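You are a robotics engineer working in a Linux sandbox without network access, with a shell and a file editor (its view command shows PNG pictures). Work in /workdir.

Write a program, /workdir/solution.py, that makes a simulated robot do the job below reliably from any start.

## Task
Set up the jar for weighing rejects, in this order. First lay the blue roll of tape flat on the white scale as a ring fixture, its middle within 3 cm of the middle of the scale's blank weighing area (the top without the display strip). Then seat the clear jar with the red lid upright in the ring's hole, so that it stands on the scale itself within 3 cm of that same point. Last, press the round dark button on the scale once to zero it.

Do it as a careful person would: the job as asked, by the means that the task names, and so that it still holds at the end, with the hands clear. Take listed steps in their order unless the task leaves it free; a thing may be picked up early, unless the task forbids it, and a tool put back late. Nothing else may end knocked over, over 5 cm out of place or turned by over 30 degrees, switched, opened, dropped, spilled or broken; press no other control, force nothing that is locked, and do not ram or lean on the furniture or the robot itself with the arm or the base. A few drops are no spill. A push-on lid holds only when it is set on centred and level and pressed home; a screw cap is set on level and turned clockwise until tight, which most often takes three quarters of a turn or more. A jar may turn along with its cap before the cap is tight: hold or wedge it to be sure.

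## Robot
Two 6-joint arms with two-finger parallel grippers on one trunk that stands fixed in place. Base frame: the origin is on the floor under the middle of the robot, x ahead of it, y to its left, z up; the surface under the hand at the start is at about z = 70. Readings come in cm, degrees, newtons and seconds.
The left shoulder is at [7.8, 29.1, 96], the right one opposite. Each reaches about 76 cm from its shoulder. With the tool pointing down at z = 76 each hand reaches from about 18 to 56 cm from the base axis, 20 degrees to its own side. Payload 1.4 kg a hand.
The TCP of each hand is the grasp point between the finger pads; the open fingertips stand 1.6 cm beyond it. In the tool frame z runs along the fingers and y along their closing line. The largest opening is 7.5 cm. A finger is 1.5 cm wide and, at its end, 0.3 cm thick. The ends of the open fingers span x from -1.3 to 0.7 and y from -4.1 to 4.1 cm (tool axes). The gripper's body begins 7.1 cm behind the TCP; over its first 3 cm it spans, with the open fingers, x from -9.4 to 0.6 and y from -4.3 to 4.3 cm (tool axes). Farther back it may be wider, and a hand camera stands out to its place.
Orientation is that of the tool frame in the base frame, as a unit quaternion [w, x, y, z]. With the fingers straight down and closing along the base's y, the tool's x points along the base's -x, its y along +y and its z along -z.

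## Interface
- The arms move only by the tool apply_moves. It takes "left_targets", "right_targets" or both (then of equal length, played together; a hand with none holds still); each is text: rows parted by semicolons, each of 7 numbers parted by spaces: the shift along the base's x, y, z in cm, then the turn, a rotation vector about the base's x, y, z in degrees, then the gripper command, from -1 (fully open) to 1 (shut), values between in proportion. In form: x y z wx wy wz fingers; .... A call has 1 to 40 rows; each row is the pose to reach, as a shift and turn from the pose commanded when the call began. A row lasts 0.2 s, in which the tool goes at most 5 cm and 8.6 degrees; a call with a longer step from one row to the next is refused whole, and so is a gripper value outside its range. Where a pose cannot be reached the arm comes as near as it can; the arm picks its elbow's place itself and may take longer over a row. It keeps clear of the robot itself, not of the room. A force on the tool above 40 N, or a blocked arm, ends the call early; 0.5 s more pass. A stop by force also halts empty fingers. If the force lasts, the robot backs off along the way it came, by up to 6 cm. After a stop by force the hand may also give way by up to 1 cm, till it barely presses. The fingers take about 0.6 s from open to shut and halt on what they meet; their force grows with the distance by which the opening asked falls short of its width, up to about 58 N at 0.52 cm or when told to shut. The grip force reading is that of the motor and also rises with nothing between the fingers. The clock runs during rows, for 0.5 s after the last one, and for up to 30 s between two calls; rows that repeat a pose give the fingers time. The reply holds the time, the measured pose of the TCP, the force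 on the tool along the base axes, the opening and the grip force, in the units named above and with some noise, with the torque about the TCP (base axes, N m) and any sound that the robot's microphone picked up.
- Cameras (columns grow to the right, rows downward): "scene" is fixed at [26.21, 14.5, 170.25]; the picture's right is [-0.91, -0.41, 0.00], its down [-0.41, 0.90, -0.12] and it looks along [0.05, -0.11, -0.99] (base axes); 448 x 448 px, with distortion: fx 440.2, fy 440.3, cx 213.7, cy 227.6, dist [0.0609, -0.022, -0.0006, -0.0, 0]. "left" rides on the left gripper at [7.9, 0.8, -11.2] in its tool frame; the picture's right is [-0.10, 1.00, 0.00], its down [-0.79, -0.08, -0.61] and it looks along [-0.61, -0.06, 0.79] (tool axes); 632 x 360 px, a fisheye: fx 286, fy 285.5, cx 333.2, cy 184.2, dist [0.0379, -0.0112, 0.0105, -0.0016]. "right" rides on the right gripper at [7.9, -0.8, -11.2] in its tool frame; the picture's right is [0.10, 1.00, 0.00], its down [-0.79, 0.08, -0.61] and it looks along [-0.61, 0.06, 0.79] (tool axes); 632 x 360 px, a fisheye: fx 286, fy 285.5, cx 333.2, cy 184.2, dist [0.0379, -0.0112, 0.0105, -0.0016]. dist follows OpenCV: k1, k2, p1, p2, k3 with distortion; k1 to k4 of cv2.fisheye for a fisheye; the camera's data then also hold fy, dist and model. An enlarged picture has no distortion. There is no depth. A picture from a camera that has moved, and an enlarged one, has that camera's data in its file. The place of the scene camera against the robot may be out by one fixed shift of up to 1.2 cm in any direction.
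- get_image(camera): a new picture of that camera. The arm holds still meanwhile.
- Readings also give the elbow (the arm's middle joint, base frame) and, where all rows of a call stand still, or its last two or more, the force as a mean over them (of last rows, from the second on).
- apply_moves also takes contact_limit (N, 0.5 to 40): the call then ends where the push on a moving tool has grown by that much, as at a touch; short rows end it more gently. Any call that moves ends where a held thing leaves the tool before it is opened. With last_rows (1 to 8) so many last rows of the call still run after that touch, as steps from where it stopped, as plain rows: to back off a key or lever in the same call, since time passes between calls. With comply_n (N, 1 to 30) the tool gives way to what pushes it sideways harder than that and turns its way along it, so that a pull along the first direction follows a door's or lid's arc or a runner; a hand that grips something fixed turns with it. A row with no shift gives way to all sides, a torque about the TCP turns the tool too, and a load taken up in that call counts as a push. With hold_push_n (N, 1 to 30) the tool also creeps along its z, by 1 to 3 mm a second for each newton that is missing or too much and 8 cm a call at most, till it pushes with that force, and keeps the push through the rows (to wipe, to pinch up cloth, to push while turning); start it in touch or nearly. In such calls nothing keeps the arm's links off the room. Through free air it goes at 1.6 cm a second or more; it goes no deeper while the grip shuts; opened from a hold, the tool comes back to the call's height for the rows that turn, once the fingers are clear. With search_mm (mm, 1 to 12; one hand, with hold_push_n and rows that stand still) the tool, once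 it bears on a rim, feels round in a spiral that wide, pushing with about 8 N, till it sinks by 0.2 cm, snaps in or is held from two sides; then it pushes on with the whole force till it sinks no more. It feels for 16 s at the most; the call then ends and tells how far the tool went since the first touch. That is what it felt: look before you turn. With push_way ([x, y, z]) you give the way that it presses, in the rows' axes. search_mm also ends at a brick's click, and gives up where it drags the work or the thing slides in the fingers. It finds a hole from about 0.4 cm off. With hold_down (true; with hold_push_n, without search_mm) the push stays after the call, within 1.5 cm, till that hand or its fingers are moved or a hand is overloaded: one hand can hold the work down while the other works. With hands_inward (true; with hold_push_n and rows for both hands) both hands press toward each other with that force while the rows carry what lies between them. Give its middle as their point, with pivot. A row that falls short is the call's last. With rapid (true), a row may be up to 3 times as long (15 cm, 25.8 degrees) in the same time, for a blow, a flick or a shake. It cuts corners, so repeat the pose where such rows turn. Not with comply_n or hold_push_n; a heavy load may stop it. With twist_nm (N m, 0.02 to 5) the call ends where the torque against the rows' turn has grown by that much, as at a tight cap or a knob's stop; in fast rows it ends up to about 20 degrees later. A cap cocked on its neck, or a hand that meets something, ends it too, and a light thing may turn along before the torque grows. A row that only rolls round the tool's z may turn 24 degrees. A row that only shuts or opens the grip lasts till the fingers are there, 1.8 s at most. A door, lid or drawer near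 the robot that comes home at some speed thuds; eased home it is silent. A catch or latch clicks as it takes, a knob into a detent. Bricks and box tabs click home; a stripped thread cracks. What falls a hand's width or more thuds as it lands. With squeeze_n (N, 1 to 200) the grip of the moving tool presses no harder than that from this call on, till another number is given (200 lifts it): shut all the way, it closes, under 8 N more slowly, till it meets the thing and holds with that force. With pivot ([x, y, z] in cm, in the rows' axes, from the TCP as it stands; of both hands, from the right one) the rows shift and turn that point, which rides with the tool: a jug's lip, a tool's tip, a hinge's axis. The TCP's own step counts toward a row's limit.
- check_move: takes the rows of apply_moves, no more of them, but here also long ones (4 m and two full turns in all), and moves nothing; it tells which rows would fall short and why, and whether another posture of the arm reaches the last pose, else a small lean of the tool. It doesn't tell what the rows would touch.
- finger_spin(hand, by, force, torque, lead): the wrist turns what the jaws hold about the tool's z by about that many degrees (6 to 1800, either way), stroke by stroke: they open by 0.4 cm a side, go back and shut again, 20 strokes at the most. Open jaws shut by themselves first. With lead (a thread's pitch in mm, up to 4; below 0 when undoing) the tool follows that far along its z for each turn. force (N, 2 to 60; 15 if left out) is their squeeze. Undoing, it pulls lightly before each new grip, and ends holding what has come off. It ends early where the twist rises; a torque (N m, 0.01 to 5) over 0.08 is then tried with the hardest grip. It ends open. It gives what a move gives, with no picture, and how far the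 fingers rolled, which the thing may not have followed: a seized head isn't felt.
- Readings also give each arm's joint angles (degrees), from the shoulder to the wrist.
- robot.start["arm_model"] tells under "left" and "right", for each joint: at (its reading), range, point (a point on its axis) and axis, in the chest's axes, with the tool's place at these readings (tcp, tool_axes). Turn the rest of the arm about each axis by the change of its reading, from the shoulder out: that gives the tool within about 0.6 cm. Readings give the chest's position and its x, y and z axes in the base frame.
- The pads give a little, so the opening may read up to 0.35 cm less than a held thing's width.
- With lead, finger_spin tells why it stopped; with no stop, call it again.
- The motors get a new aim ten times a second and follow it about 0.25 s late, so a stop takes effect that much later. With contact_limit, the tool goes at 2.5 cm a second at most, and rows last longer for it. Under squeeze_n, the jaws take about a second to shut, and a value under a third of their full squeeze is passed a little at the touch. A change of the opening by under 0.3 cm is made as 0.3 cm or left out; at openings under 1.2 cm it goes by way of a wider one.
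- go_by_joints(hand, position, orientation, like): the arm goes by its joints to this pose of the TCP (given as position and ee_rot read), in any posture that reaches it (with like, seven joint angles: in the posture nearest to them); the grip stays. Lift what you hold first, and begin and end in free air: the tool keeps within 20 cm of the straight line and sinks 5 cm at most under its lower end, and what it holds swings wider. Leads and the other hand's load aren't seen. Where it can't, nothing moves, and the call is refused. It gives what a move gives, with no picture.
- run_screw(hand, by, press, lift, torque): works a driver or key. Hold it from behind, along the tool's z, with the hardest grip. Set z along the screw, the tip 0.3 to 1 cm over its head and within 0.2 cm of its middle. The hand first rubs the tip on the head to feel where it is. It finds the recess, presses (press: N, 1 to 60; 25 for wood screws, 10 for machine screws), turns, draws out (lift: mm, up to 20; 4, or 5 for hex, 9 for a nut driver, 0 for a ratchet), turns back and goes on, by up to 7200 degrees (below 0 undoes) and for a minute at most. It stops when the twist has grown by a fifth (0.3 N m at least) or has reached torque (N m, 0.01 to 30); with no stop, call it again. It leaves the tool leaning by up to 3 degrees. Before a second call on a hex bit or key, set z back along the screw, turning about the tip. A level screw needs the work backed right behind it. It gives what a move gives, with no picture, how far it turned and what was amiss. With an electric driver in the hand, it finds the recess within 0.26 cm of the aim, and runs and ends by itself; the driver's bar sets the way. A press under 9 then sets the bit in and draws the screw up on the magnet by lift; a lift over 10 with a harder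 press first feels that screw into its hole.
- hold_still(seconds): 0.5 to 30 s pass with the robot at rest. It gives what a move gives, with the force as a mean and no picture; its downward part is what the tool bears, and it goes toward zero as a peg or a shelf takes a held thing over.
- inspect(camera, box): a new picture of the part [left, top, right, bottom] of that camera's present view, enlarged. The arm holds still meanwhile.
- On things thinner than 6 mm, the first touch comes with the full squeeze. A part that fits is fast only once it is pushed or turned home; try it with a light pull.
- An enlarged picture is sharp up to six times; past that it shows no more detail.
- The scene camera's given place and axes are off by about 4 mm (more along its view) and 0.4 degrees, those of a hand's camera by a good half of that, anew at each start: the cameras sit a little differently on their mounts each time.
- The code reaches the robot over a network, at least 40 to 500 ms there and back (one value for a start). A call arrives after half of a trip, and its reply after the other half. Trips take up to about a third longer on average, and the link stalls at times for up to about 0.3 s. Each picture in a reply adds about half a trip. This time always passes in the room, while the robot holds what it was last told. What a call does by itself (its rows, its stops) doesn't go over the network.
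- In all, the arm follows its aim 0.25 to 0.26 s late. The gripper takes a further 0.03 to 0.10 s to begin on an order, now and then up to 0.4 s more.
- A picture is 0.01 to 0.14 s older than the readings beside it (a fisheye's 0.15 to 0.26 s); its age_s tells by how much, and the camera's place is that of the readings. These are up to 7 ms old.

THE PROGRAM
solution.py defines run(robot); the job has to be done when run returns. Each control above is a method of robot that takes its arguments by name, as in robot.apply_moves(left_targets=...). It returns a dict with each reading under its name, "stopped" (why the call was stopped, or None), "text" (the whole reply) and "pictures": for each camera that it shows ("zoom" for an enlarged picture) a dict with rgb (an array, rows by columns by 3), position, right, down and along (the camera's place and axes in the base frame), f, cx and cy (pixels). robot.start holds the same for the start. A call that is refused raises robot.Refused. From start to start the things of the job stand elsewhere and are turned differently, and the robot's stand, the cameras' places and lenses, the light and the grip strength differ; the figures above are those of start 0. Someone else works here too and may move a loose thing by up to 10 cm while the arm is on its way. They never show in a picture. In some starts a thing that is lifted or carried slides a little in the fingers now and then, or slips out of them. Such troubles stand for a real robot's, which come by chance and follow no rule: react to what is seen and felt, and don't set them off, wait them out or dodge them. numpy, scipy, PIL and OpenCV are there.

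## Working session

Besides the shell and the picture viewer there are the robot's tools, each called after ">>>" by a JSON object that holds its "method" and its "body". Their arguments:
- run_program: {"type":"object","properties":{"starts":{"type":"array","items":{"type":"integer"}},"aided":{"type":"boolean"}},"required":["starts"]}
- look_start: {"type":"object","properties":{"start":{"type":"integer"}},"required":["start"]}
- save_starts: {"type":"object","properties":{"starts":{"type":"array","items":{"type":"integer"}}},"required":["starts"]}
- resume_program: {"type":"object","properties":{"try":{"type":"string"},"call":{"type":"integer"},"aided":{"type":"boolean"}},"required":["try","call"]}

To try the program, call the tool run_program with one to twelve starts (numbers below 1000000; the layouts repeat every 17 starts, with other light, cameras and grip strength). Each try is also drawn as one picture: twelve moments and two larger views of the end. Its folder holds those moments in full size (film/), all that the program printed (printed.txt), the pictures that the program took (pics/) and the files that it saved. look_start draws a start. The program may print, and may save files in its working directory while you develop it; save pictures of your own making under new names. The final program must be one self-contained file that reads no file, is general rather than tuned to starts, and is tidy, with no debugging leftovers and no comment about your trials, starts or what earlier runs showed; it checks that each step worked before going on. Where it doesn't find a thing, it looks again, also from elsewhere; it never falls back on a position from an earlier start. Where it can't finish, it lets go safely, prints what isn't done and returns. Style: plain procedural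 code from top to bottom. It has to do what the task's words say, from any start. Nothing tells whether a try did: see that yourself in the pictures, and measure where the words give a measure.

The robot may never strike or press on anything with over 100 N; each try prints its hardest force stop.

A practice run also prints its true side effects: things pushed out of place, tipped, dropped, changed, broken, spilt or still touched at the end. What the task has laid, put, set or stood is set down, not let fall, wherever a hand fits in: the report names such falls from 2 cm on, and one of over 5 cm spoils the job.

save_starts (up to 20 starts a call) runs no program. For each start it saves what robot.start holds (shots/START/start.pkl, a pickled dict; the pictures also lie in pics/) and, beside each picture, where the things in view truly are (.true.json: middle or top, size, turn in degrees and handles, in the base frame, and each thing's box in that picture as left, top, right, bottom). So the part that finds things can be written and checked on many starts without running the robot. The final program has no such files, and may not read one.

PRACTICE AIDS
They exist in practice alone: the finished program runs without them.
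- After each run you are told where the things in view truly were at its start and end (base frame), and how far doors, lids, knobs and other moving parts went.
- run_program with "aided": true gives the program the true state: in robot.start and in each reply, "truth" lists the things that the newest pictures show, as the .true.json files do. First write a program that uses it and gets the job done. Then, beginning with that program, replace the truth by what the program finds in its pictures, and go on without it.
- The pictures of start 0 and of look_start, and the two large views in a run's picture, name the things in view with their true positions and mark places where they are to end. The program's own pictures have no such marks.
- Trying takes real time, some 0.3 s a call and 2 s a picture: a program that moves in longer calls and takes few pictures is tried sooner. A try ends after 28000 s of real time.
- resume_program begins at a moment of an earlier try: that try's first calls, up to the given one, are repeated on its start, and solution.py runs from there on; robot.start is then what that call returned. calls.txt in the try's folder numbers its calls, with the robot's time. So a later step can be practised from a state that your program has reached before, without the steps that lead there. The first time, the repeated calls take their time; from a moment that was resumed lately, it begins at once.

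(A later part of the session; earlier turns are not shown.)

View /workdir/pics/m1.png

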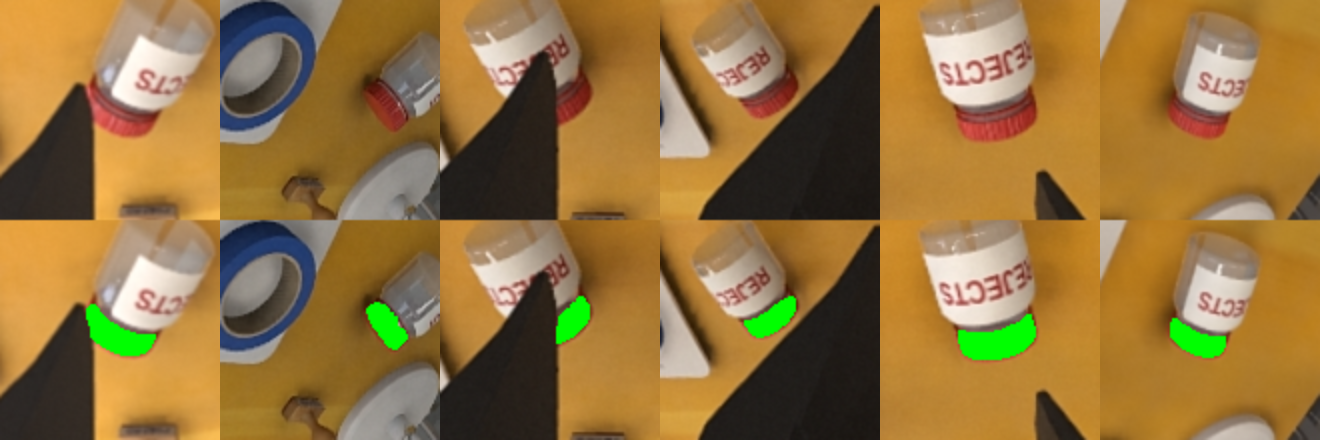

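```bash
cd /workdir; cat dev/vis.py
```

```text
"""Lay the roll of tape on the scale, seat the jar in it, and zero the scale.

Lengths are in cm and angles in degrees. Poses are 4 x 4 matrices in the base frame; a thing's pose has
its origin in the middle of its foot and z along its axis. A grip is the hand's pose in the thing's axes.
"""
import cv2
import numpy as np
from scipy.optimize import least_squares
from scipy.spatial.transform import Rotation, Slerp

# The things. The scale's x axis points away from its display.
TABLE_Z = 70.0
WORK_AREA = np.array([[12.0, -62.0], [64.0, 62.0]])
RING_R, CORE_R, HOLE_R, RING_H = 5.6, 4.1, 3.8, 2.5
JAR_R, JAR_H, LID_R, LID_H = 3.2, 9.1, 2.73, 1.5
SCALE_HALF, SCALE_CORNER, SCALE_H, PLATE_H = np.array([11.0, 8.5]), 2.4, 1.8, 0.4
DISPLAY_HALF, BUTTON_R, BUTTON_H = np.array([1.2, 3.0]), 0.85, 0.3
PAN = np.array([1.8, 0.0, SCALE_H])
DISPLAY = np.array([-8.6, 0.0, SCALE_H])
BUTTON = np.array([-8.6, -5.5, SCALE_H + BUTTON_H])
RADIUS = {"ring": RING_R, "jar": JAR_R}
HEIGHT = {"ring": RING_H, "jar": JAR_H, "scale": SCALE_H}
LEAST_FIRMNESS = {"ring": 0.25, "jar": 0.4, "scale": 0.25}

# The hands.
HANDS = ("left", "right")
FULL_OPENING, TIP = 7.5, 1.6
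TIP_MARKS = np.array([[0.34, -4.0, TIP], [0.34, 4.0, TIP]])
LOOKOUTS = ((31, 32, 95), (24, 46, 98), (38, 16, 97))
GRIP_HEIGHT = {"ring": 2.1, "jar": 5.0}
SQUEEZE = {"ring": 30, "jar": 15}
PAD_OFFSET = {"ring": 0.6, "jar": 0.3}
GRIP_WIDTH = {"ring": RING_R - HOLE_R, "jar": 2 * JAR_R}
GRIP_OPENING = {"ring": 4.6, "jar": FULL_OPENING}
JOINT_MARGINS = np.array([10, 10, 0, 38, 12, 15, 20])
OUT_OF_REACH = 500.0


# ---- Geometry ----

def turn(rotvec):
    return Rotation.from_rotvec(rotvec, degrees=True).as_matrix()


def pose(position, rotvec=(0, 0, 0)):
    result = np.eye(4)
    result[:3, :3], result[:3, 3] = turn(rotvec), position
    return result


def shifted(place, shift, rotvec=(0, 0, 0)):
    """The pose shifted and turned about its own origin, in the base's axes."""
    result = pose(place[:3, 3] + shift, rotvec)
    result[:3, :3] = result[:3, :3] @ place[:3, :3]
    return result


def raised(place, rise):
    return shifted(place, [0, 0, rise])


def placed(points, place):
    return points @ place[:3, :3].T + place[:3, 3]


def apart(first, second):
    """Level distance between two poses."""
    return np.linalg.norm(first[:2, 3] - second[:2, 3])


def heading(way):
    return np.degrees(np.arctan2(way[1], way[0]))


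def circle(count):
    a = np.linspace(0, 2 * np.pi, count, endpoint=False)
    return np.c_[np.cos(a), np.sin(a)]


def beside_scale(scale, points):
    """How far points lie outside the scale's outline (below 0 over it)."""
    over = np.abs(placed(points, np.linalg.inv(scale))[..., :2]) - SCALE_HALF + SCALE_CORNER
    return np.linalg.norm(np.maximum(over, 0), axis=-1) + np.minimum(np.max(over, axis=-1), 0) - SCALE_CORNER


def resting(scale, name, xy):
    """The pose in which the ring or the jar rests at a place: on the table, on the scale, or across its edge."""
    foot = np.r_[xy, TABLE_Z]
    gap = np.inf if scale is None else beside_scale(scale, foot)
    if gap < 0:
        return pose(foot + [0, 0, SCALE_H])
    if name == "jar" or gap > RING_R - 0.6:
        return pose(foot)
    slope = np.arctan(SCALE_H / (RING_R + gap))
    outward = (beside_scale(scale, foot + 0.01 * np.eye(3)) - gap) / 0.01
    return pose(foot + [0, 0, RING_R * np.sin(slope)], np.degrees(slope) * np.cross([0, 0, 1], outward))


def lying(lid, yaw):
    """The pose of the jar on its side, from the middle of its lid and the direction in which that points."""
    return pose(lid, [0, 0, yaw]) @ pose([LID_H / 2 - JAR_H, 0, 0], [0, 90, 0])


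def is_upright(place):
    return place[2, 2] > 0.8


# ---- Pictures ----

def project(view, points):
    """Pixels at which a view shows base-frame points."""
    p = (np.atleast_2d(points) - view["pose"][:3, 3]) @ view["pose"][:3, :3]
    k = view.get("dist")
    if view.get("model") == "fisheye":
        r = np.hypot(p[:, 0], p[:, 1]) + 1e-9
        a = np.arctan2(r, p[:, 2])
        xy = p[:, :2] * (a * np.polyval([*k[::-1], 1.0], a * a) / r)[:, None]
    else:
        xy = p[:, :2] / np.maximum(p[:, 2:], 1e-3)
        if k is not None:
            x, y = np.clip(xy, -1.2, 1.2).T
            r2 = x * x + y * y
            gain = np.polyval([k[4], k[1], k[0], 1.0], r2)
            xy = np.c_[x * gain + 2 * k[2] * x * y + k[3] * (r2 + 2 * x * x),
                       y * gain + 2 * k[3] * x * y + k[2] * (r2 + 2 * y * y)]
    return xy * [view["f"], view.get("fy", view["f"])] + [view["cx"], view["cy"]]


def sample(image, pixels, outside=0.0):
    """An image's values at a two-dimensional array of pixels."""
    return cv2.remap(image, pixels.astype(np.float32), None, cv2.INTER_LINEAR, borderValue=(outside,) * 4)


def make_view(picture):
    """A picture with its camera's pose and its colour classes."""
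    axes = Rotation.from_matrix(np.array([picture["right"], picture["down"], picture["along"]], float).T)
    view = {**picture, "pose": pose(picture["position"], axes.as_rotvec(degrees=True))}
    r, g, b = cv2.split(cv2.GaussianBlur(picture["rgb"].astype(np.float32), (0, 0), 0.7))
    high, low = np.maximum(np.maximum(r, g), b), np.minimum(np.minimum(r, g), b)
    level = np.percentile(high, 85)
    blue = (b - r > 0.16 * (b + r) + 6) & (b > g + 4)
    red = (np.minimum(r - 2 * g + b, r - b) > 0.3 * r + 6) & (r > 0.25 * level)
    white = (low > 0.6 * high) & (high > 0.5 * level) & ~blue
    dark = (high < 0.42 * level) & (low > 0.4 * high) & ~blue & ~red
    for name, mask in (("blue", blue), ("red", red), ("white", white), ("dark", dark)):
        view[name] = mask.astype(np.float32)
    view["shade"] = {"blue": (b - r) / level, "red": (r - 2 * g + b) / level, "white": b / level, "grey": r / level}
    view["pivot"] = view["pose"][:3, 3]
    return view


def tilted(view, tilt):
    """The view with its camera turned about its pivot by a small tilt about the base's x and y."""
    return {**view, "pose": pose(view["pivot"], [*tilt, 0]) @ pose(-view["pivot"]) @ view["pose"]}


def from_above(view, image, z, step, outside=0.0):
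    """An image of the view as seen from straight above, at height z; also the x, y of its cells."""
    grid = np.stack(np.meshgrid(*(np.arange(a - 8, b + 8, step) for a, b in WORK_AREA.T), indexing="ij"), -1)
    points = np.c_[grid.reshape(-1, 2), np.full(grid.size // 2, z)]
    return sample(image, project(view, points).reshape(grid.shape), outside), grid


def template_grid(reach, step):
    line = np.arange(-round(reach / step), round(reach / step) + 1) * step
    return np.stack(np.meshgrid(line, line, indexing="ij"), -1)


def best_match(image, grid, area, inner, rims):
    """Where in the area the image's mean under the inner template most exceeds its weighted means under the rims."""
    kernel = inner / inner.sum() - sum(weight * rim / rim.sum() for weight, rim in rims)
    score = cv2.filter2D(image, -1, kernel.astype(np.float32), borderType=cv2.BORDER_CONSTANT)
    inside = np.all((grid >= area[0]) & (grid <= area[1]), axis=-1)
    cell = np.unravel_index(np.argmax(np.where(inside, score, -9)), score.shape)
    return score[cell], grid[cell]


def spot_round(view, name, scale):
    """Rough pose of the ring or the upright jar; None if it does not show."""
    step = 0.3
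    r = np.linalg.norm(template_grid(8.5, step), axis=-1)
    if name == "ring":
        colour, z, template = "blue", RING_H - 0.3, ((r > CORE_R) & (r < RING_R), [(1, r < 3), (1, (r > 7) & (r < 8.5))])
    else:
        colour, z, template = "red", JAR_H - LID_H / 2, (r < LID_R, [(2, (r > 4) & (r < 5.5))])
    foot = TABLE_Z + SCALE_H
    for _ in range(2):
        score, xy = best_match(*from_above(view, view[colour], foot + z, step), WORK_AREA, *template)
        place = resting(scale, name, xy)
        if place[2, 3] == foot:
            break
        foot = place[2, 3]
    return place if score > 0.3 else None


def wall_contrast(view, jar):
    """How clearly the view shows the two sides of the jar's clear body at this pose."""
    side = np.cross(view["pose"][:3, 3] - jar[:3, 3], jar[:3, 2])
    axis = placed(np.outer(np.linspace(0.5, JAR_H - LID_H - 1.5, 12), [0, 0, 1]), jar)
    inner, outer = (sample(view["shade"]["white"], np.array([
        project(view, axis + sign * r * side / np.linalg.norm(side)) for sign in (-1, 1)])) for r in (JAR_R - 0.6, JAR_R + 0.8))
    return np.min(np.median(np.abs(inner - outer), axis=1))


def spot_lying(view, scale, known):
    """Pose of the jar on its side, from the outline of its lid; None if it does not show.

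    Its body lies on that side of the lid where its walls show, or where its known pose has it.
    """
    ways, step, best = circle(24), 0.5, (0.08, None)
    rims = np.vstack([np.c_[LID_R * ways, np.full(len(ways), z)] for z in (JAR_H - LID_H, JAR_H)])
    count, labels = cv2.connectedComponents(cv2.morphologyEx(view["red"], cv2.MORPH_OPEN, np.ones((3, 3))).astype(np.uint8))
    for label in np.flatnonzero(np.bincount(labels.ravel(), minlength=count)[1:] > 80) + 1:
        image, grid = from_above(view, (labels == label).astype(np.float32), TABLE_Z + JAR_R, step)
        if not 5 < image.sum() * step ** 2 < 120:
            continue
        lid = resting(scale, "jar", np.tensordot(image, grid) / image.sum())[:3, 3] + [0, 0, JAR_R]
        extent = np.max(np.argwhere(labels == label)[:, ::-1] @ ways.T, axis=0) + 0.4
        size = np.linalg.norm(lid - view["pose"][:3, 3]) / view["f"]

        def misses(x):
            shown = project(view, placed(rims, lying(lid + x[:3], x[3])))
            return np.r_[(np.max(shown @ ways.T, axis=0) - extent) * size + x[4], 0.5 * x[2], 2 * x[4]]

        fits = [least_squares(misses, [0, 0, 0, yaw, 0], x_scale="jac", max_nfev=25) for yaw in range(0, 180, 45)]
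        fit = min(fits, key=lambda fit: fit.cost)
        for yaw in (fit.x[3], fit.x[3] + 180):
            jar = lying(lid + fit.x[:3], yaw)
            note('lying?', lid + fit.x[:3], round(yaw), round(fit.cost, 3), round(wall_contrast(view, jar), 3))
            score = wall_contrast(view, jar) + (0 if known is None else 0.1 * jar[:3, 2] @ known[:3, 2])
            if fit.cost < 0.3 and score > best[0]:
                best = (score, jar)
    return best[1]


def spot_scale(view, known):
    """Rough pose of the scale, close to its known pose if there is one; None if it does not show."""
    step = 0.5
    likeness = view["white"] + 0.5 * np.maximum(view["blue"], view["red"]) + 0.3 * view["dark"]
    image, grid = from_above(view, likeness, TABLE_Z + SCALE_H, step, 0.3)
    area, yaws, best = WORK_AREA, np.arange(-90, 90, 6), (0.4, None)
    if known is not None:
        area, yaws, best = known[:2, 3] + [[-7], [7]], heading(known[:, 0]) + np.arange(-9, 10, 3), (0.2, None)
    for yaw in yaws:
        gap = np.max(np.abs(template_grid(17, step) @ turn([0, 0, yaw])[:2, :2]) - SCALE_HALF, axis=-1)
        score, xy = best_match(image, grid, area, gap < 0, [(1, (gap > 0) & (gap < 2.5))])
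        if score > best[0]:
            best = (score, pose([*xy, TABLE_Z], [0, 0, yaw]))
    return best[1]


def face_scale(view, scale):
    """The scale's pose, turned so that its display and button lie where the picture shows them."""
    spots = np.vstack([BUTTON[:2] + 0.6 * circle(8), DISPLAY[:2] + box_outline(DISPLAY_HALF - 0.4, 0)[0]])
    covers = np.maximum(view["dark"], np.maximum(view["blue"], view["red"]))
    choices = []
    for place in (scale, shifted(scale, 0, [0, 0, 180])):
        pixels = project(view, placed(np.c_[spots, np.full(len(spots), SCALE_H)], place))[None]
        light = np.minimum(sample(view["shade"]["grey"], pixels), 0.9)
        choices.append((np.mean(np.where(sample(covers, pixels, 1.0) > 0.5, 0.75, light)), place))
    return min(choices, key=lambda choice: choice[0])[1]


def box_outline(half, corner, spacing=0.6):
    """Points along a rounded rectangle and their outward directions."""
    points, outward = [], []
    for axis in (0, 1):
        along = np.arange(corner - half[1 - axis] + spacing / 2, half[1 - axis] - corner, spacing)
        for sign in (-1, 1):
            normal = np.eye(2)[axis] * sign
            points.append(normal * half + np.outer(along, np.eye(2)[1 - axis]))
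            outward.append(np.tile(normal, (len(along), 1)))
    if corner:
        ways = circle(24)[np.arange(24) % 6 > 0]
        points.append(np.sign(ways) * (half - corner) + corner * ways)
        outward.append(ways)
    return np.vstack(points), np.vstack(outward)


def outlines(name, eye):
    """A thing's edges as seen from the eye, in its own axes: (points, directions out of the colour, colour)."""
    if name == "ring":
        ways = circle(72)
        rims = [(RING_R * ways, ways, RING_H, RING_H, "blue"), (CORE_R * ways, -ways, RING_H, 0, "blue")]
    elif name == "jar":
        rims = [(LID_R * circle(60), circle(60), JAR_H, LID_H, "red")]
    else:
        frame, ways = box_outline(DISPLAY_HALF, 0)
        rims = [(*box_outline(SCALE_HALF, SCALE_CORNER), SCALE_H, PLATE_H, "white"),
                (DISPLAY[:2] + frame, -ways, SCALE_H, 0, "grey"),
                (BUTTON[:2] + BUTTON_R * circle(16), -circle(16), BUTTON[2], BUTTON_H, "grey")]
    return [(np.c_[points, top - depth * (np.sum((eye[:2] - points) * outward, axis=1) > 0)],
             np.c_[outward, np.zeros(len(outward))], colour) for points, outward, top, depth, colour in rims]


def find_edges(view, place, points, outward, colour, reach):
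    """For each outline point the picture's edge within reach of it: (pixel, normal, whether there is one)."""
    pixels = project(view, placed(points, place))
    tangent = project(view, placed(points + 0.05 * np.cross([0, 0, 1], outward), place)) - pixels
    across = project(view, placed(points + 0.05 * outward, place)) - pixels
    normal = np.c_[tangent[:, 1], -tangent[:, 0]] / (np.linalg.norm(tangent, axis=1, keepdims=True) + 1e-9)
    normal *= np.sign(np.sum(normal * across, axis=1, keepdims=True))
    span = max(2.5, reach * np.median(np.linalg.norm(tangent, axis=1)) / 0.05)
    offsets = np.arange(-span - 2.5, span + 2.51, 0.5)
    lines = pixels[:, None] + offsets[None, :, None] * normal[:, None]
    shade = sample(view["shade"][colour], lines)
    own = sample(view["white" if colour == "grey" else colour], lines, np.nan)
    fall = shade[:, 4:-6] - shade[:, 6:-4] + shade[:, 3:-7] - shade[:, 7:-3]
    valid = (np.fmax(own[:, :-10], own[:, 2:-8]) > 0.5) & np.isfinite(own[:, :-10] + own[:, 10:])
    if colour != "grey":
        valid &= (np.fmin(own[:, 10:], own[:, 8:-2]) < 0.5) & (sample(view["dark"], lines)[:, 10:] < 0.5)
    peak = np.zeros_like(valid)
    peak[:, 1:-1] = (fall[:, 1:-1] >= fall[:, :-2]) & (fall[:, 1:-1] > fall[:, 2:])
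    score = np.where(valid & peak, fall * (1 - 0.4 * np.abs(offsets[5:-5]) / span), 0)
    rows, k = np.arange(len(score)), np.clip(np.argmax(score, axis=1), 1, fall.shape[1] - 2)
    before, here, after = (fall[rows, k + d] for d in (-1, 0, 1))
    shift = offsets[k + 5] + 0.25 * (after - before) / np.maximum(2 * here - before - after, 1e-6)
    return pixels + shift[:, None] * normal, normal, score[rows, k] > 0.04


def damped(errors, softness):
    """Errors with the large ones made small, so that stray edges count for little."""
    return np.sign(errors) * softness * np.sqrt(np.log1p((errors / softness) ** 2))


def refine(view, things, slack):
    """Fit the things' poses, the camera's tilt and the things' common height to the picture's edges.

    slack says how far each may be off: six numbers (shift, turn) for a thing, three (tilt, height) under "view".
    Gives the poses, the tilt, and for each thing how firmly the edges fix it in its weakest direction (0 to 1).
    """
    limits = np.concatenate([slack[name] for name in ("view", *things)])
    free = limits > 0

    def unpack(x):
        values = np.zeros(len(limits))
        values[free] = x
        moved = {name: shifted(place, change[:3] + [0, 0, values[2]], change[3:])
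                 for (name, place), change in zip(things.items(), values[3:].reshape(-1, 6))}
        return tilted(view, values[:2]), moved, values[:2]

    def misses(x, edges):
        seen, moved, _ = unpack(x)
        return [np.sum((project(seen, placed(points, moved[name])) - pixels) * normal, axis=1)
                for name, points, _, pixels, normal in edges]

    x = np.zeros(np.sum(free))
    for reach, softness in ((1.5, 3.0), (1.0, 2.0), (0.6, 1.0), (0.3, 0.6), (0.2, 0.5)):
        seen, moved, _ = unpack(x)
        edges, counts = [], dict.fromkeys(things, 0)
        for name, place in moved.items():
            for points, outward, colour in outlines(name, placed(seen["pose"][:3, 3], np.linalg.inv(place))):
                if colour != "grey" or reach < 1:
                    pixels, normal, found = find_edges(seen, place, points, outward, colour, reach)
                    edges.append((name, points[found], outward[found, :2], pixels[found], normal[found]))
                    counts[name] += len(found)
        x = least_squares(lambda x: np.r_[damped(np.concatenate(misses(x, edges)), softness), x / limits[free]],
                          x, max_nfev=12).x
    support = {name: np.zeros((2, 2)) for name in things}
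    for (name, _, outward, _, _), errors in zip(edges, misses(x, edges)):
        fitting = outward[np.abs(errors) < 1.0]
        support[name] += 2 * fitting.T @ fitting / counts[name]
    return *unpack(x)[1:], {name: np.linalg.eigvalsh(support[name])[0] for name in things}


def lid_drop(view, jar):
    """How much lower than at this pose of the jar the view shows its lid's near edge; 0 if that does not show."""
    eye, step, span = placed(view["pose"][:3, 3], np.linalg.inv(jar)), 0.05, 16
    drops, sides = np.meshgrid(np.arange(-2, 3.5, step), np.radians(heading(eye) + np.arange(-30, 31, 5)))
    wall = np.stack([LID_R * np.cos(sides), LID_R * np.sin(sides), JAR_H - LID_H - drops], -1).reshape(-1, 3)
    red = sample(view["red"], project(view, placed(wall, jar)).reshape(*drops.shape, 2)).mean(axis=0)
    fall = np.convolve(red, np.repeat([-1, 1], span) / span, "valid")
    return drops[0, np.argmax(fall) + span] if fall.max() > 0.6 else 0.0


def find_tip(view, guess):
    """The pixel of a fingertip near the guess, or None if it does not stand out."""
    offsets = np.arange(-16, 16.1, 0.5)
    window = guess + np.stack(np.meshgrid(offsets, offsets), -1)
    patch = cv2.GaussianBlur(sample(view["rgb"].max(axis=2).astype(np.float32), window), (0, 0), 1)
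    black, around = np.percentile(patch[-12:], 10), np.percentile(patch[:40], 30)
    if around < 2 * black:
        return None
    count, labels = cv2.connectedComponents((patch < (black + around) / 2).astype(np.uint8))
    finger = labels == np.argmax(np.bincount(labels[-1], minlength=count + 1)[1:]) + 1
    top = np.argmax(finger.any(axis=1))
    if not 2 < top < len(offsets) - 12 or finger[top + 8].sum() > 26:
        return None
    return window[top:top + 8][finger[top:top + 8]].mean(axis=0)


def measure_mount(view, hand_pose):
    """How far the hand's camera sits from its given place (tool axes), from the open fingertips; or None."""
    tips = [find_tip(view, pixel) for pixel in project(view, placed(TIP_MARKS, hand_pose))]
    if any(tip is None for tip in tips):
        return None
    fit = least_squares(lambda shift: np.r_[(project(view, placed(TIP_MARKS - shift, hand_pose)) - tips).ravel(),
                                            1.5 * shift], np.zeros(3))
    return fit.x if fit.cost < 3 else None
```

```bash
cd /workdir; cat dev/act.py; cat dev/wrap.py
```

```text
# ---- Arms ----

def bearing(s, hand, place):
    """Direction from the hand's shoulder to a pose."""
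    return heading(place[:2, 3] - s["arms"][hand]["point"][0][:2])


def hand_tilt(s, hand, place):
    """How the hand truly tilts against its readings at a pose; the tilt swings round with the arm."""
    return turn([0, 0, bearing(s, hand, place)]) @ s["tilt"][hand]


def tool(s, hand):
    """The hand's pose, corrected by the tilt seen in its pictures."""
    w, *xyz = s["reading"][hand + "_ee_rot"]
    read = pose(s["reading"][hand + "_position"], Rotation.from_quat([*xyz, w]).as_rotvec(degrees=True))
    return shifted(read, 0, hand_tilt(s, hand, read))


def as_read(s, hand, place):
    """The orientation that the readings give when the hand is truly at this pose."""
    return Rotation.from_matrix(shifted(place, 0, -hand_tilt(s, hand, place))[:3, :3])


def pointing_down(position, yaw):
    return pose(position, [0, 0, yaw]) @ pose(0, [0, 180, 0])


def send(s, hand, rows, **options):
    """Run rows of shifts and turns. Gives whether they ran to their end."""
    fingers = 1 - 2 * s["opening"][hand] / FULL_OPENING
    text = "; ".join(" ".join(f"{value:.3f}" for value in (*row, fingers)) for row in rows)
    s["reading"] = s["robot"].apply_moves(**{hand + "_targets": text}, **options)
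    return not s["reading"]["stopped"]


def way_to(s, hand, goal, step, turn_step):
    """Poses on the straight way to the goal, at most these steps apart. A wide turn passes an untwisted wrist."""
    here = tool(s, hand)
    keys, shift = [here, goal], goal[:3, 3] - here[:3, 3]
    if Rotation.from_matrix(goal[:3, :3].T @ here[:3, :3]).magnitude() > np.radians(120):
        keys.insert(1, pointing_down(0, bearing(s, hand, shifted(here, shift / 2))))
    turns = Rotation.from_matrix([key[:3, :3] for key in keys])
    sweep = np.degrees((turns[1:] * turns[:-1].inv()).magnitude())
    count = int(np.clip(np.ceil(max(np.linalg.norm(shift) / step, len(sweep) * sweep.max() / turn_step)), 1, 39))
    parts = np.arange(1, count + 1) / count
    spins = Slerp(np.linspace(0, 1, len(keys)), turns)(parts).as_rotvec(degrees=True)
    return [pose(here[:3, 3] + part * shift, spin) for part, spin in zip(parts, spins)]


def move(s, hand, goal, step=3.0):
    """One straight move, at most step a row."""
    here = tool(s, hand)
    undo = as_read(s, hand, here).inv()
    return send(s, hand, [np.r_[stop[:3, 3] - here[:3, 3], (as_read(s, hand, stop) * undo).as_rotvec(degrees=True)]
                          for stop in way_to(s, hand, goal, step, 6) + [goal]])


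def settle(s, hand, goal, within, step=3.0):
    """Come to rest at a pose. Small errors of height are left, as the joints' friction makes reversals coarse."""
    aim = goal
    for _ in range(4):
        if not move(s, hand, aim, step):
            return False
        here = tool(s, hand)
        above = here[2, 3] - goal[2, 3]
        if apart(here, goal) < within and abs(above) < 0.5 + within:
            return True
        aim = raised(goal, above - 0.05) if abs(above) < 0.5 else goal
    return apart(here, goal) < within + 0.5 and abs(above) < 1.5


def lower(s, hand, stops):
    """Go slowly down through these poses. False if something holds the hand up on the way."""
    return all(move(s, hand, stop, step=0.6) and tool(s, hand)[2, 3] < stop[2, 3] + 1.0 for stop in stops)


def touch_down(s, hand):
    """Go on down in small steps until something bears the hand."""
    for _ in range(25):
        before = tool(s, hand)[2, 3]
        if not send(s, hand, [[0, 0, -0.6, 0, 0, 0]] * 2) or before - tool(s, hand)[2, 3] < 0.25:
            return


def set_fingers(s, hand, opening, **options):
    s["opening"][hand] = opening
    send(s, hand, np.zeros((4, 6)), **options)


def holds(s, hand):
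    """Whether the fingers are shut on something."""
    return s["opening"][hand] == 0 and s["reading"][hand + "_opening"] > 0.8 and s["reading"][hand + "_gripper_force"] > 2


def holds_well(s, hand, name):
    """Whether they stand as far apart as the thing is thick where it was to be taken."""
    return holds(s, hand) and abs(s["reading"][hand + "_opening"] - GRIP_WIDTH[name]) < 0.6


def park(s, hand, lookout=LOOKOUTS[0]):
    """Lift the hand clear and take it to its own side of the table, open."""
    here = tool(s, hand)
    if here[2, 3] < TABLE_Z + 14:
        move(s, hand, raised(here, TABLE_Z + 16 - here[2, 3]), step=2.0)
    s["opening"][hand] = FULL_OPENING
    goal = pointing_down(np.multiply(lookout, [1, 1 if hand == "left" else -1, 1]), 0)
    if apart(here, goal) > 3 or here[2, 3] < goal[2, 3] - 3:
        settle(s, hand, goal, 2.5, step=4.0)


# ---- Choosing a hand and a grip ----

def strain(s, hand, place):
    """How near its joint limits the arm comes at this pose: 0 at ease, OUT_OF_REACH beyond them."""
    model = s["arms"][hand]
    angles, (low, high) = np.array(model["at"], float), np.array(model["range"]).T
    position, rotation = place[:3, 3] - s["reading"]["chest position"], as_read(s, hand, place).as_matrix()
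    for _ in range(20):
        link, points, axes = np.eye(4), [], []
        steps = turn(np.array(model["axis"]) * (angles - model["at"])[:, None])
        for point, axis, step in zip(np.array(model["point"]), model["axis"], steps):
            points.append(placed(point, link))
            axes.append(link[:3, :3] @ axis)
            link[:3, 3], link[:3, :3] = placed(point - step @ point, link), link[:3, :3] @ step
        tcp, axes = placed(np.array(model["tcp"]), link), np.array(axes)
        spin = Rotation.from_matrix(rotation @ model["tool_axes"] @ link[:3, :3].T).as_rotvec()
        error = np.r_[position - tcp, 15 * spin]
        if np.linalg.norm(error) < 0.1:
            return np.sum(np.maximum(JOINT_MARGINS - np.minimum(angles - low, high - angles), 0))
        jacobian = np.r_[np.cross(axes, tcp - points).T, 15 * axes.T]
        change = np.degrees(jacobian.T @ np.linalg.solve(jacobian @ jacobian.T + np.eye(6), error))
        angles = np.clip(angles + np.clip(change, -25, 25), low, high)
    return OUT_OF_REACH


def crowding(things, place, opening):
    """How far the hand at this pose comes within a safe distance of the things."""
    half = opening / 2 + 0.4
    hull = [[0, side * half, z] for side in (-1, 1) for z in (TIP, 0)]
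    hull += [[x, side * (half + 1.2), -3.5] for side in (-1, 1) for x in (0.6, -3.5)]
    hull += [[x, y, -7.1] for x in (0.6, -4.4, -9.4) for y in (-5.5, 0, 5.5)] + [[7.9, 0, -9.0], [10.0, 0, -10.0]]
    points, total = placed(np.array(hull), place), 0.0
    for name, thing in things.items():
        x, y, z = placed(points, np.linalg.inv(thing)).T
        if name == "scale":
            gaps = np.maximum(beside_scale(thing, points), z - SCALE_H + 1.5)
        else:
            gaps = np.maximum(np.hypot(x, y) - RADIUS[name], np.maximum(z - HEIGHT[name], -z))
        total += max(0.0, 1.5 - np.min(gaps))
    return total


def best_turn(s, hand, name, place, grip):
    """The thing's pose, turned about its own axis as suits this grip best: (effort, pose)."""
    others = {n: p for n, p in s["things"].items() if n != name and (n == "scale" or apart(p, place) > 3)}
    best = (OUT_OF_REACH, place)
    for yaw in range(0, 360, 15):
        turned = place @ pose(0, [0, 0, yaw])
        hand_pose = turned @ grip
        twist = abs((heading(hand_pose[:, 1]) + 90 - bearing(s, hand, hand_pose)) % 360 - 180)
        if twist < 135 and hand_pose[2, 2] < -0.5:
            effort = 0.25 * twist + 60 * abs(hand_pose[2, 1]) + 40 * crowding(others, hand_pose, GRIP_OPENING[name])
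            for rise in (0, 8):
                effort += strain(s, hand, raised(hand_pose, rise)) if effort < best[0] else 0
            best = min(best, (effort, turned), key=lambda choice: choice[0])
    return best


def plan_carry(s, name, goal):
    """The hand and the grip with which a thing is best taken to the goal; None if there is none."""
    place = s["things"][name]
    best = (OUT_OF_REACH, None)
    for hand in HANDS:
        for lean in (0, 10, 20) if is_upright(place) else (50, -50):
            for aside in (-1, 1) if name == "ring" else (0,):
                grip = pose([0, 0, GRIP_HEIGHT[name]], [0, 180 - lean, 0])
                grip = grip @ pose([PAD_OFFSET[name], aside * (RING_R + HOLE_R) / 2, 0])
                effort, turned = best_turn(s, hand, name, place, grip)
                effort += abs(lean)
                if effort < best[0]:
                    effort += best_turn(s, hand, name, goal, grip)[0]
                    best = min(best, (effort, (hand, np.linalg.inv(place) @ turned @ grip)), key=lambda choice: choice[0])
    note('plan', name, best[0], best[1] and best[1][0], *(place @ best[1][1])[:3, 1:].T if best[1] else ())
    return best[1]


# ---- Looking ----

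def look(s, camera):
    """A new view, with what is known of that camera's errors taken out."""
    view = {**make_view(s["robot"].get_image(camera=camera)["pictures"][camera]), "camera": camera}
    if camera in HANDS:
        here, mounts = tool(s, camera), s["mounts"][camera]
        view = tilted({**view, "pivot": here[:3, 3]}, hand_tilt(s, camera, here)[:2])
        mount = measure_mount(view, here) if s["reading"][camera + "_opening"] > FULL_OPENING - 0.05 else None
        if mount is not None:
            mounts.append(mount)
        if mounts:
            view["pose"] = shifted(view["pose"], here[:3, :3] @ np.median(mounts, axis=0))
    return view


def locate(s, view, names):
    """Poses of the scale and the named things, as far as the view fixes them. Also learns a hand's tilt."""
    camera, known = view["camera"], s["things"].get("scale")
    rough = {"scale": spot_scale(view, known)}
    scale = known if rough["scale"] is None else rough["scale"]
    rough.update({name: spot_round(view, name, scale) for name in names})
    levelled = camera in s["levelled"]
    sight = 2 * (view["pose"][2, 3] - TABLE_Z) if levelled else np.inf
    rough = {name: place for name, place in rough.items() if place is not None and apart(place, view["pose"]) < sight}
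    slack = {"scale": [50, 50, 0, 0, 0, 50], "ring": [50, 50, 0, 0, 0, 0], "jar": [50, 50, 0, 0, 0, 0]}
    if camera in HANDS and "ring" in rough:
        if scale is not None and -1 < beside_scale(scale, rough["ring"][:3, 3]) < RING_R:
            slack["ring"][2:5] = 1, 8, 8
        if "jar" in rough and apart(rough["jar"], rough["ring"]) < RING_R + 1:
            slack["jar"][2] = 2
    found, tilt = {}, np.zeros(2)
    while rough:
        if camera == "scene":
            slack["view"] = [0, 0, 1.0]
        else:
            slack["view"] = [0, 0, 0.4] if list(rough) == ["jar"] else [0.7, 0.7, 0.4] if levelled else [4, 4, 0.4]
        fitted, fitted_tilt, firmness = refine(view, rough, slack)
        weakest = min(firmness, key=lambda name: firmness[name] / LEAST_FIRMNESS[name])
        if firmness[weakest] >= LEAST_FIRMNESS[weakest]:
            found, tilt = fitted, fitted_tilt
            break
        note('weak', weakest, rough[weakest][:3, 3], fitted[weakest][:3, 3], round(firmness[weakest], 2))
        del rough[weakest]
    view = tilted(view, tilt)
    if "scale" in found and known is None:
        found["scale"] = face_scale(view, found["scale"])
    if camera in HANDS:
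        s["tilt"][camera] += turn([0, 0, -bearing(s, camera, tool(s, camera))]) @ [*tilt, 0]
        s["levelled"] |= {camera} if "scale" in found and firmness["scale"] > 0.4 else set()
        if "jar" in names and "jar" not in found:
            found["jar"] = spot_lying(view, scale, s["things"].get("jar"))
    found = {name: place for name, place in found.items() if place is not None}
    note(camera, s["tilt"].get(camera, ''), {n: (p[:3, 3], round(heading(p[:, 0]), 1) if n == 'scale' else round(np.degrees(np.arccos(min(p[2, 2], 1)))), round(firmness.get(n, 0), 2) if rough else 0) for n, p in found.items()})
    return found


def survey(s):
    """Find all three things anew with the hands out of the way, from further lookouts if one is missing."""
    s["things"] = s.pop("seen from close by", {})
    for lookout in LOOKOUTS:
        for hand in HANDS:
            park(s, hand, lookout)
        for camera in ("scene", *HANDS):
            s["things"] = {**locate(s, look(s, camera), ("ring", "jar")), **s["things"]}
        if len(s["things"]) == 3:
            return True
    return False


def check_grip(s, view, name, grip):
    """The grip as the hand's picture shows it now, since things can slide in the fingers."""
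    here = tool(s, view["camera"])
    place = here @ np.linalg.inv(grip)
    if name == "jar":
        if not holds_well(s, view["camera"], name):
            return raised(grip, JAR_H + TIP - grip[2, 3])
        note('held', name, grip[2, 3] + lid_drop(view, place))
        return raised(grip, lid_drop(view, place)) if grip[2, 2] < -0.9 else grip
    found, _, firmness = refine(view, {name: place}, {"view": [0, 0, 0], name: [2, 2, 2, 5, 5, 0]})
    note('held', name, *(np.linalg.inv(here) @ found[name])[:3, 2:].T, round(firmness[name], 2))
    return np.linalg.inv(found[name]) @ here if firmness[name] > 0.2 else grip


def reads_zero(s):
    """Whether the display's figures are as short as "0 g", in an enlarged picture."""
    scale, step = s["things"]["scale"], 0.05
    middle = project(look(s, "scene"), placed(DISPLAY, scale))[0]
    box = np.r_[middle - 38, middle + 38].astype(int).tolist()
    view = make_view(s["robot"].inspect(camera="scene", box=box)["pictures"]["zoom"])
    cells = np.stack(np.meshgrid(np.arange(-0.6, 0.6, step), np.arange(-3.4, 3.4, step), [0.0]), -1)[:, :, 0]
    patch = sample(view["shade"]["grey"], project(view, placed(DISPLAY + cells.reshape(-1, 3), scale)).reshape(*cells.shape[:2], 2))
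    ink = cv2.morphologyEx(patch, cv2.MORPH_BLACKHAT, np.ones((11, 1), np.uint8)).max(axis=1)
    length = np.ptp(np.flatnonzero(ink >= 0.5 * ink.max())) * step
    note('display', length, ink.max())
    return 2.3 < length < 3.5


# ---- Steps of the job ----

def pick(s, hand, name, grip):
    """Home in on a thing with the hand's camera and take hold of it. Gives the grip as it came out, or None."""
    place, clear = s["things"][name], HEIGHT[name] + TIP - GRIP_HEIGHT[name]
    back = np.array([0, 0, 1]) if is_upright(place) else -(place @ grip)[:3, 2]
    for rise, within, surprise in ((14, 1.5, 7), (clear + 3.5, 0.6, 2.5), (clear + 1.6, 0.3, 1.2)):
        if not settle(s, hand, shifted(place @ grip, rise * back), within):
            return None
        seen = locate(s, look(s, hand), ("ring", "jar")).get(name)
        if seen is not None and is_upright(seen) != is_upright(place):
            s["seen from close by"] = {name: seen}
            return None
        if seen is None or apart(seen, place) > surprise:
            return None
        place, s["opening"][hand] = seen, GRIP_OPENING[name]
    hover, *stops = (shifted(place @ grip, rise * back) for rise in (clear + 0.6, clear / 2, 0))
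    if not settle(s, hand, hover, 0.2) or not lower(s, hand, stops):
        return None
    note('before grip', tool(s, hand)[:3, 3] - (place @ grip)[:3, 3])
    set_fingers(s, hand, 0, squeeze_n=SQUEEZE[name])
    if not holds_well(s, hand, name):
        set_fingers(s, hand, GRIP_OPENING[name])
        return None
    s["things"][name], here = place, tool(s, hand)
    centred = here @ pose([0, (np.linalg.inv(here) @ place @ grip)[1, 3], 0])
    return np.linalg.inv(place) @ centred


def travel_heights(s, name, way):
    """For points on a carried thing's way, heights of its foot that ramp safely over the things that it passes."""
    heights = np.full(len(way), TABLE_Z)
    for other in set(s["things"]) - {name}:
        place = s["things"][other]
        if other == "scale":
            gaps = beside_scale(place, way)
        else:
            gaps = np.linalg.norm(way[:, :2] - place[:2, 3], axis=1) - RADIUS[other]
        gaps = np.maximum(gaps - RADIUS[name] - 2, 0)
        if gaps.min() == 0:
            heights = np.maximum(heights, place[2, 3] + HEIGHT[other] - 0.6 * gaps)
    return heights + 3


def bring_over(s, hand, name, grip, goal):
    """Lift the held thing and take it low to above the goal, in short legs. False once it shifts in the fingers."""
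    width, stops = s["reading"][hand + "_opening"], [tool(s, hand), *way_to(s, hand, goal @ grip, 8, 60)]
    places = np.array([stop @ np.linalg.inv(grip) for stop in stops])
    heights = travel_heights(s, name, places[:, :3, 3]) + grip[2, 3] + (0 if is_upright(places[0]) else 2)
    for stop, height in zip(stops, heights):
        if not move(s, hand, raised(stop, height - stop[2, 3]), step=1.5) or s["reading"][hand + "_opening"] < width - 0.3:
            return False
    return holds(s, hand)


def set_down(s, hand, name, grip, goal, onto=None):
    """Take the held thing to the goal and lower it there. Gives whether it got down.

    onto names the thing that the goal lies on; the hand's camera then homes in on that.
    """
    goal, rim = best_turn(s, hand, name, goal, grip)[1].copy(), RING_H if onto == "ring" else 0
    if not bring_over(s, hand, name, grip, goal):
        return False
    rise = rim + 3
    for back in (0, 7, -7) if onto else ():
        if back and not settle(s, hand, raised(goal, rise) @ grip @ pose([back, 0, 0]), 1.0, step=2.0):
            return False
        view = look(s, hand)
        grip = check_grip(s, view, name, grip)
        seen = locate(s, view, ("ring",) if rim else ())
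        if onto in seen:
            goal[:3, 3] = seen["ring"][:3, 3] if rim else placed(PAN, seen["scale"])
            if back and not settle(s, hand, raised(goal, rise) @ grip, 1.0, step=2.0):
                return False
            break
        if back < 0:
            return False
    for _ in range(3):
        if not settle(s, hand, raised(goal, rim + 1.8) @ grip, 0.3):
            return False
        view = look(s, hand)
        grip = check_grip(s, view, name, grip)
        if rim:
            goal[:3, 3] = locate(s, view, ("ring",)).get("ring", goal)[:3, 3]
        if (onto and not holds_well(s, hand, name)) or not settle(s, hand, raised(goal, rim + 0.9) @ grip, 0.2):
            return False
        if lower(s, hand, [raised(goal, rise) @ grip for rise in ((1.0, 0.2) if rim else (0.2,))]):
            note('down', tool(s, hand)[:3, 3] - (goal @ grip)[:3, 3])
            return True
        note('held up', tool(s, hand)[:3, 3] - (goal @ grip)[:3, 3])
        if not holds_well(s, hand, name):
            return False
    return False


def let_go(s, hand, opening):
    """Open the fingers, once what they hold stands on something, and draw back a little."""
    if holds(s, hand):
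        touch_down(s, hand)
        set_fingers(s, hand, opening)
        move(s, hand, raised(tool(s, hand), 2.0), step=1.0)


def carry(s, name, goal, onto=None):
    """Move a thing to the goal, or else back to where it was taken from. Gives whether it was set down at the goal."""
    plan = plan_carry(s, name, goal)
    if plan is None:
        return False
    hand, grip = plan[0], pick(s, plan[0], name, plan[1])
    if grip is None:
        return False
    origin = resting(s["things"]["scale"], name, s["things"][name][:2, 3])
    arrived = set_down(s, hand, name, check_grip(s, look(s, hand), name, grip), goal, onto) and holds(s, hand)
    for _ in range(0 if arrived else 2):
        if not holds(s, hand) or set_down(s, hand, name, check_grip(s, look(s, hand), name, grip), origin):
            break
    let_go(s, hand, GRIP_OPENING[name])
    return arrived


def press_button(s):
    """Press the button once with shut fingers. Gives whether it clicked."""
    button, others = placed(BUTTON, s["things"]["scale"]), {name: s["things"][name] for name in RADIUS}
    choices = []
    for hand in HANDS:
        for twist in range(-90, 91, 15):
            goal = pointing_down(button + [0, 0, TIP], bearing(s, hand, pose(button)) + twist)
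            effort = sum(strain(s, hand, raised(goal, rise)) for rise in (0, 10))
            choices.append((effort + 40 * crowding(others, goal, 0) + 0.25 * abs(twist), hand, goal))
    _, hand, goal = min(choices, key=lambda choice: choice[0])
    s["opening"][hand], sightings = 0, 0
    for rise, within in ((12, 1.5), (4.5, 0.6), (2.2, 0.3)):
        if not settle(s, hand, raised(goal, rise), within):
            return False
        seen = locate(s, look(s, hand), ("ring",))
        if "scale" in seen:
            goal[:3, 3], sightings = placed(BUTTON, seen["scale"]) + [0, 0, TIP], sightings + 1
    if sightings < 2 or not settle(s, hand, raised(goal, 1.0), 0.2):
        return False
    going, clicked = move(s, hand, raised(goal, -1.0), step=0.6), False
    for _ in range(6):
        clicked = "click" in str(s["reading"].get("heard"))
        note('press', tool(s, hand)[:3, 3] - goal[:3, 3])
        going = going and send(s, hand, [[0, 0, -0.6, 0, 0, 0]] * 2)
        if clicked or not going:
            break
    clicked |= "click" in str(s["reading"].get("heard"))
    move(s, hand, raised(goal, 12))
    return clicked


def arrange(s):
    """Bring the ring and then the jar to their places, looking anew after each move. Gives what is not done."""
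    set_down_well = s["set down well"]
    for rounds_left in range(10, -1, -1):
        if not survey(s):
            return "could not find the " + " and the ".join(set(HEIGHT) - set(s["things"]))
        scale, ring, jar = (s["things"][name] for name in ("scale", "ring", "jar"))
        pan, home = pose(placed(PAN, scale)), s.setdefault("jar's home", pose([*jar[:2, 3], TABLE_Z]))
        seated = set_down_well["jar"] and is_upright(jar) and apart(jar, ring) < 1.2
        if seated and max(apart(ring, pan), apart(jar, pan)) < 2.5:
            return None
        laid = set_down_well["ring"] and apart(ring, pan) < 1.8
        if not rounds_left:
            return "the jar is not seated in the ring" if laid else "the ring is not laid on the scale"
        in_the_way = min(apart(jar, pan), apart(jar, ring)) < RING_R + JAR_R + 1
        if not is_upright(jar) or (in_the_way and not laid):
            carry(s, "jar", home)
        elif not laid:
            set_down_well["ring"] = carry(s, "ring", pan, onto="scale")
        else:
            set_down_well["jar"] = carry(s, "jar", ring, onto="ring")


def zero_scale(s):
    """Press the button; again only if it neither clicked nor zeroed the display. Gives what is not done."""
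    for _ in range(3):
        clicked = press_button(s)
        if not survey(s):
            break
        if reads_zero(s) or clicked:
            return None
    return "the button did not answer"


def run(robot):
    s = {"robot": robot, "reading": robot.start, "arms": robot.start["arm_model"], "things": {}, "levelled": set(),
         "opening": dict.fromkeys(HANDS, FULL_OPENING), "tilt": {hand: np.zeros(3) for hand in HANDS},
         "mounts": {hand: [] for hand in HANDS}, "set down well": dict.fromkeys(RADIUS, False)}
    trouble = arrange(s)
    if trouble:
        print(f"Not done: {trouble}; the scale is not zeroed.")
        return
    note('zero before', reads_zero(s))
    trouble = zero_scale(s) or arrange(s)
    print(f"Not done: {trouble}." if trouble else "Done.")


import pickle as _pickle
np.set_printoptions(precision=2, suppress=True, linewidth=220, legacy='1.25')
def note(*a): print('   *', *[str(x).replace('array','') for x in a])
class _Log:
    def __init__(self, robot):
        self.r = robot; self.start = robot.start; self.Refused = robot.Refused; self.log = [('start', {}, robot.start)]
    def __getattr__(self, name):
        f = getattr(self.r, name)
        def call(**kw):
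            r = f(**kw); self.log.append((name, kw, r)); n = len(self.log) - 1
            if name == 'apply_moves':
                h = 'left' if 'left_targets' in kw else 'right'
                rows = kw[h + '_targets'].split(';')
                print(n, 't%.1f' % r['time'], h[0], len(rows), 'by', np.array(rows[-1].split(), float), {k: v for k, v in kw.items() if 'targets' not in k} or '', '->', np.array(r[h + '_position']), 'F', r[h + '_wrist_force'], 'op', r[h + '_opening'], r[h + '_gripper_force'], r['stopped'] or '', [(k, v) for k, v in r.items() if 'sound' in k or 'heard' in k] or '')
            else:
                tr = [(t['name'][-4:], t['centre'], t['tilt']) for t in r.get('truth', []) if t['name'] in ('masking tape', 'reject jar')] + [('btn', t['now']) for t in r.get('truth', []) if 'tare' in t['name']]
                print(n, name, kw, tr or '')
            return r
        return call
_run = run
def run(robot):
    w = _Log(robot)
    try: _run(w)
    finally:
        for n, kw, r in w.log:
            for p in r.get('pictures', {}).values(): p['rgb'] = cv2.imencode('.png', p['rgb'])[1]
        _pickle.dump(w.log, open('log.pkl', 'wb'))
        print(' ' * 3000)
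```

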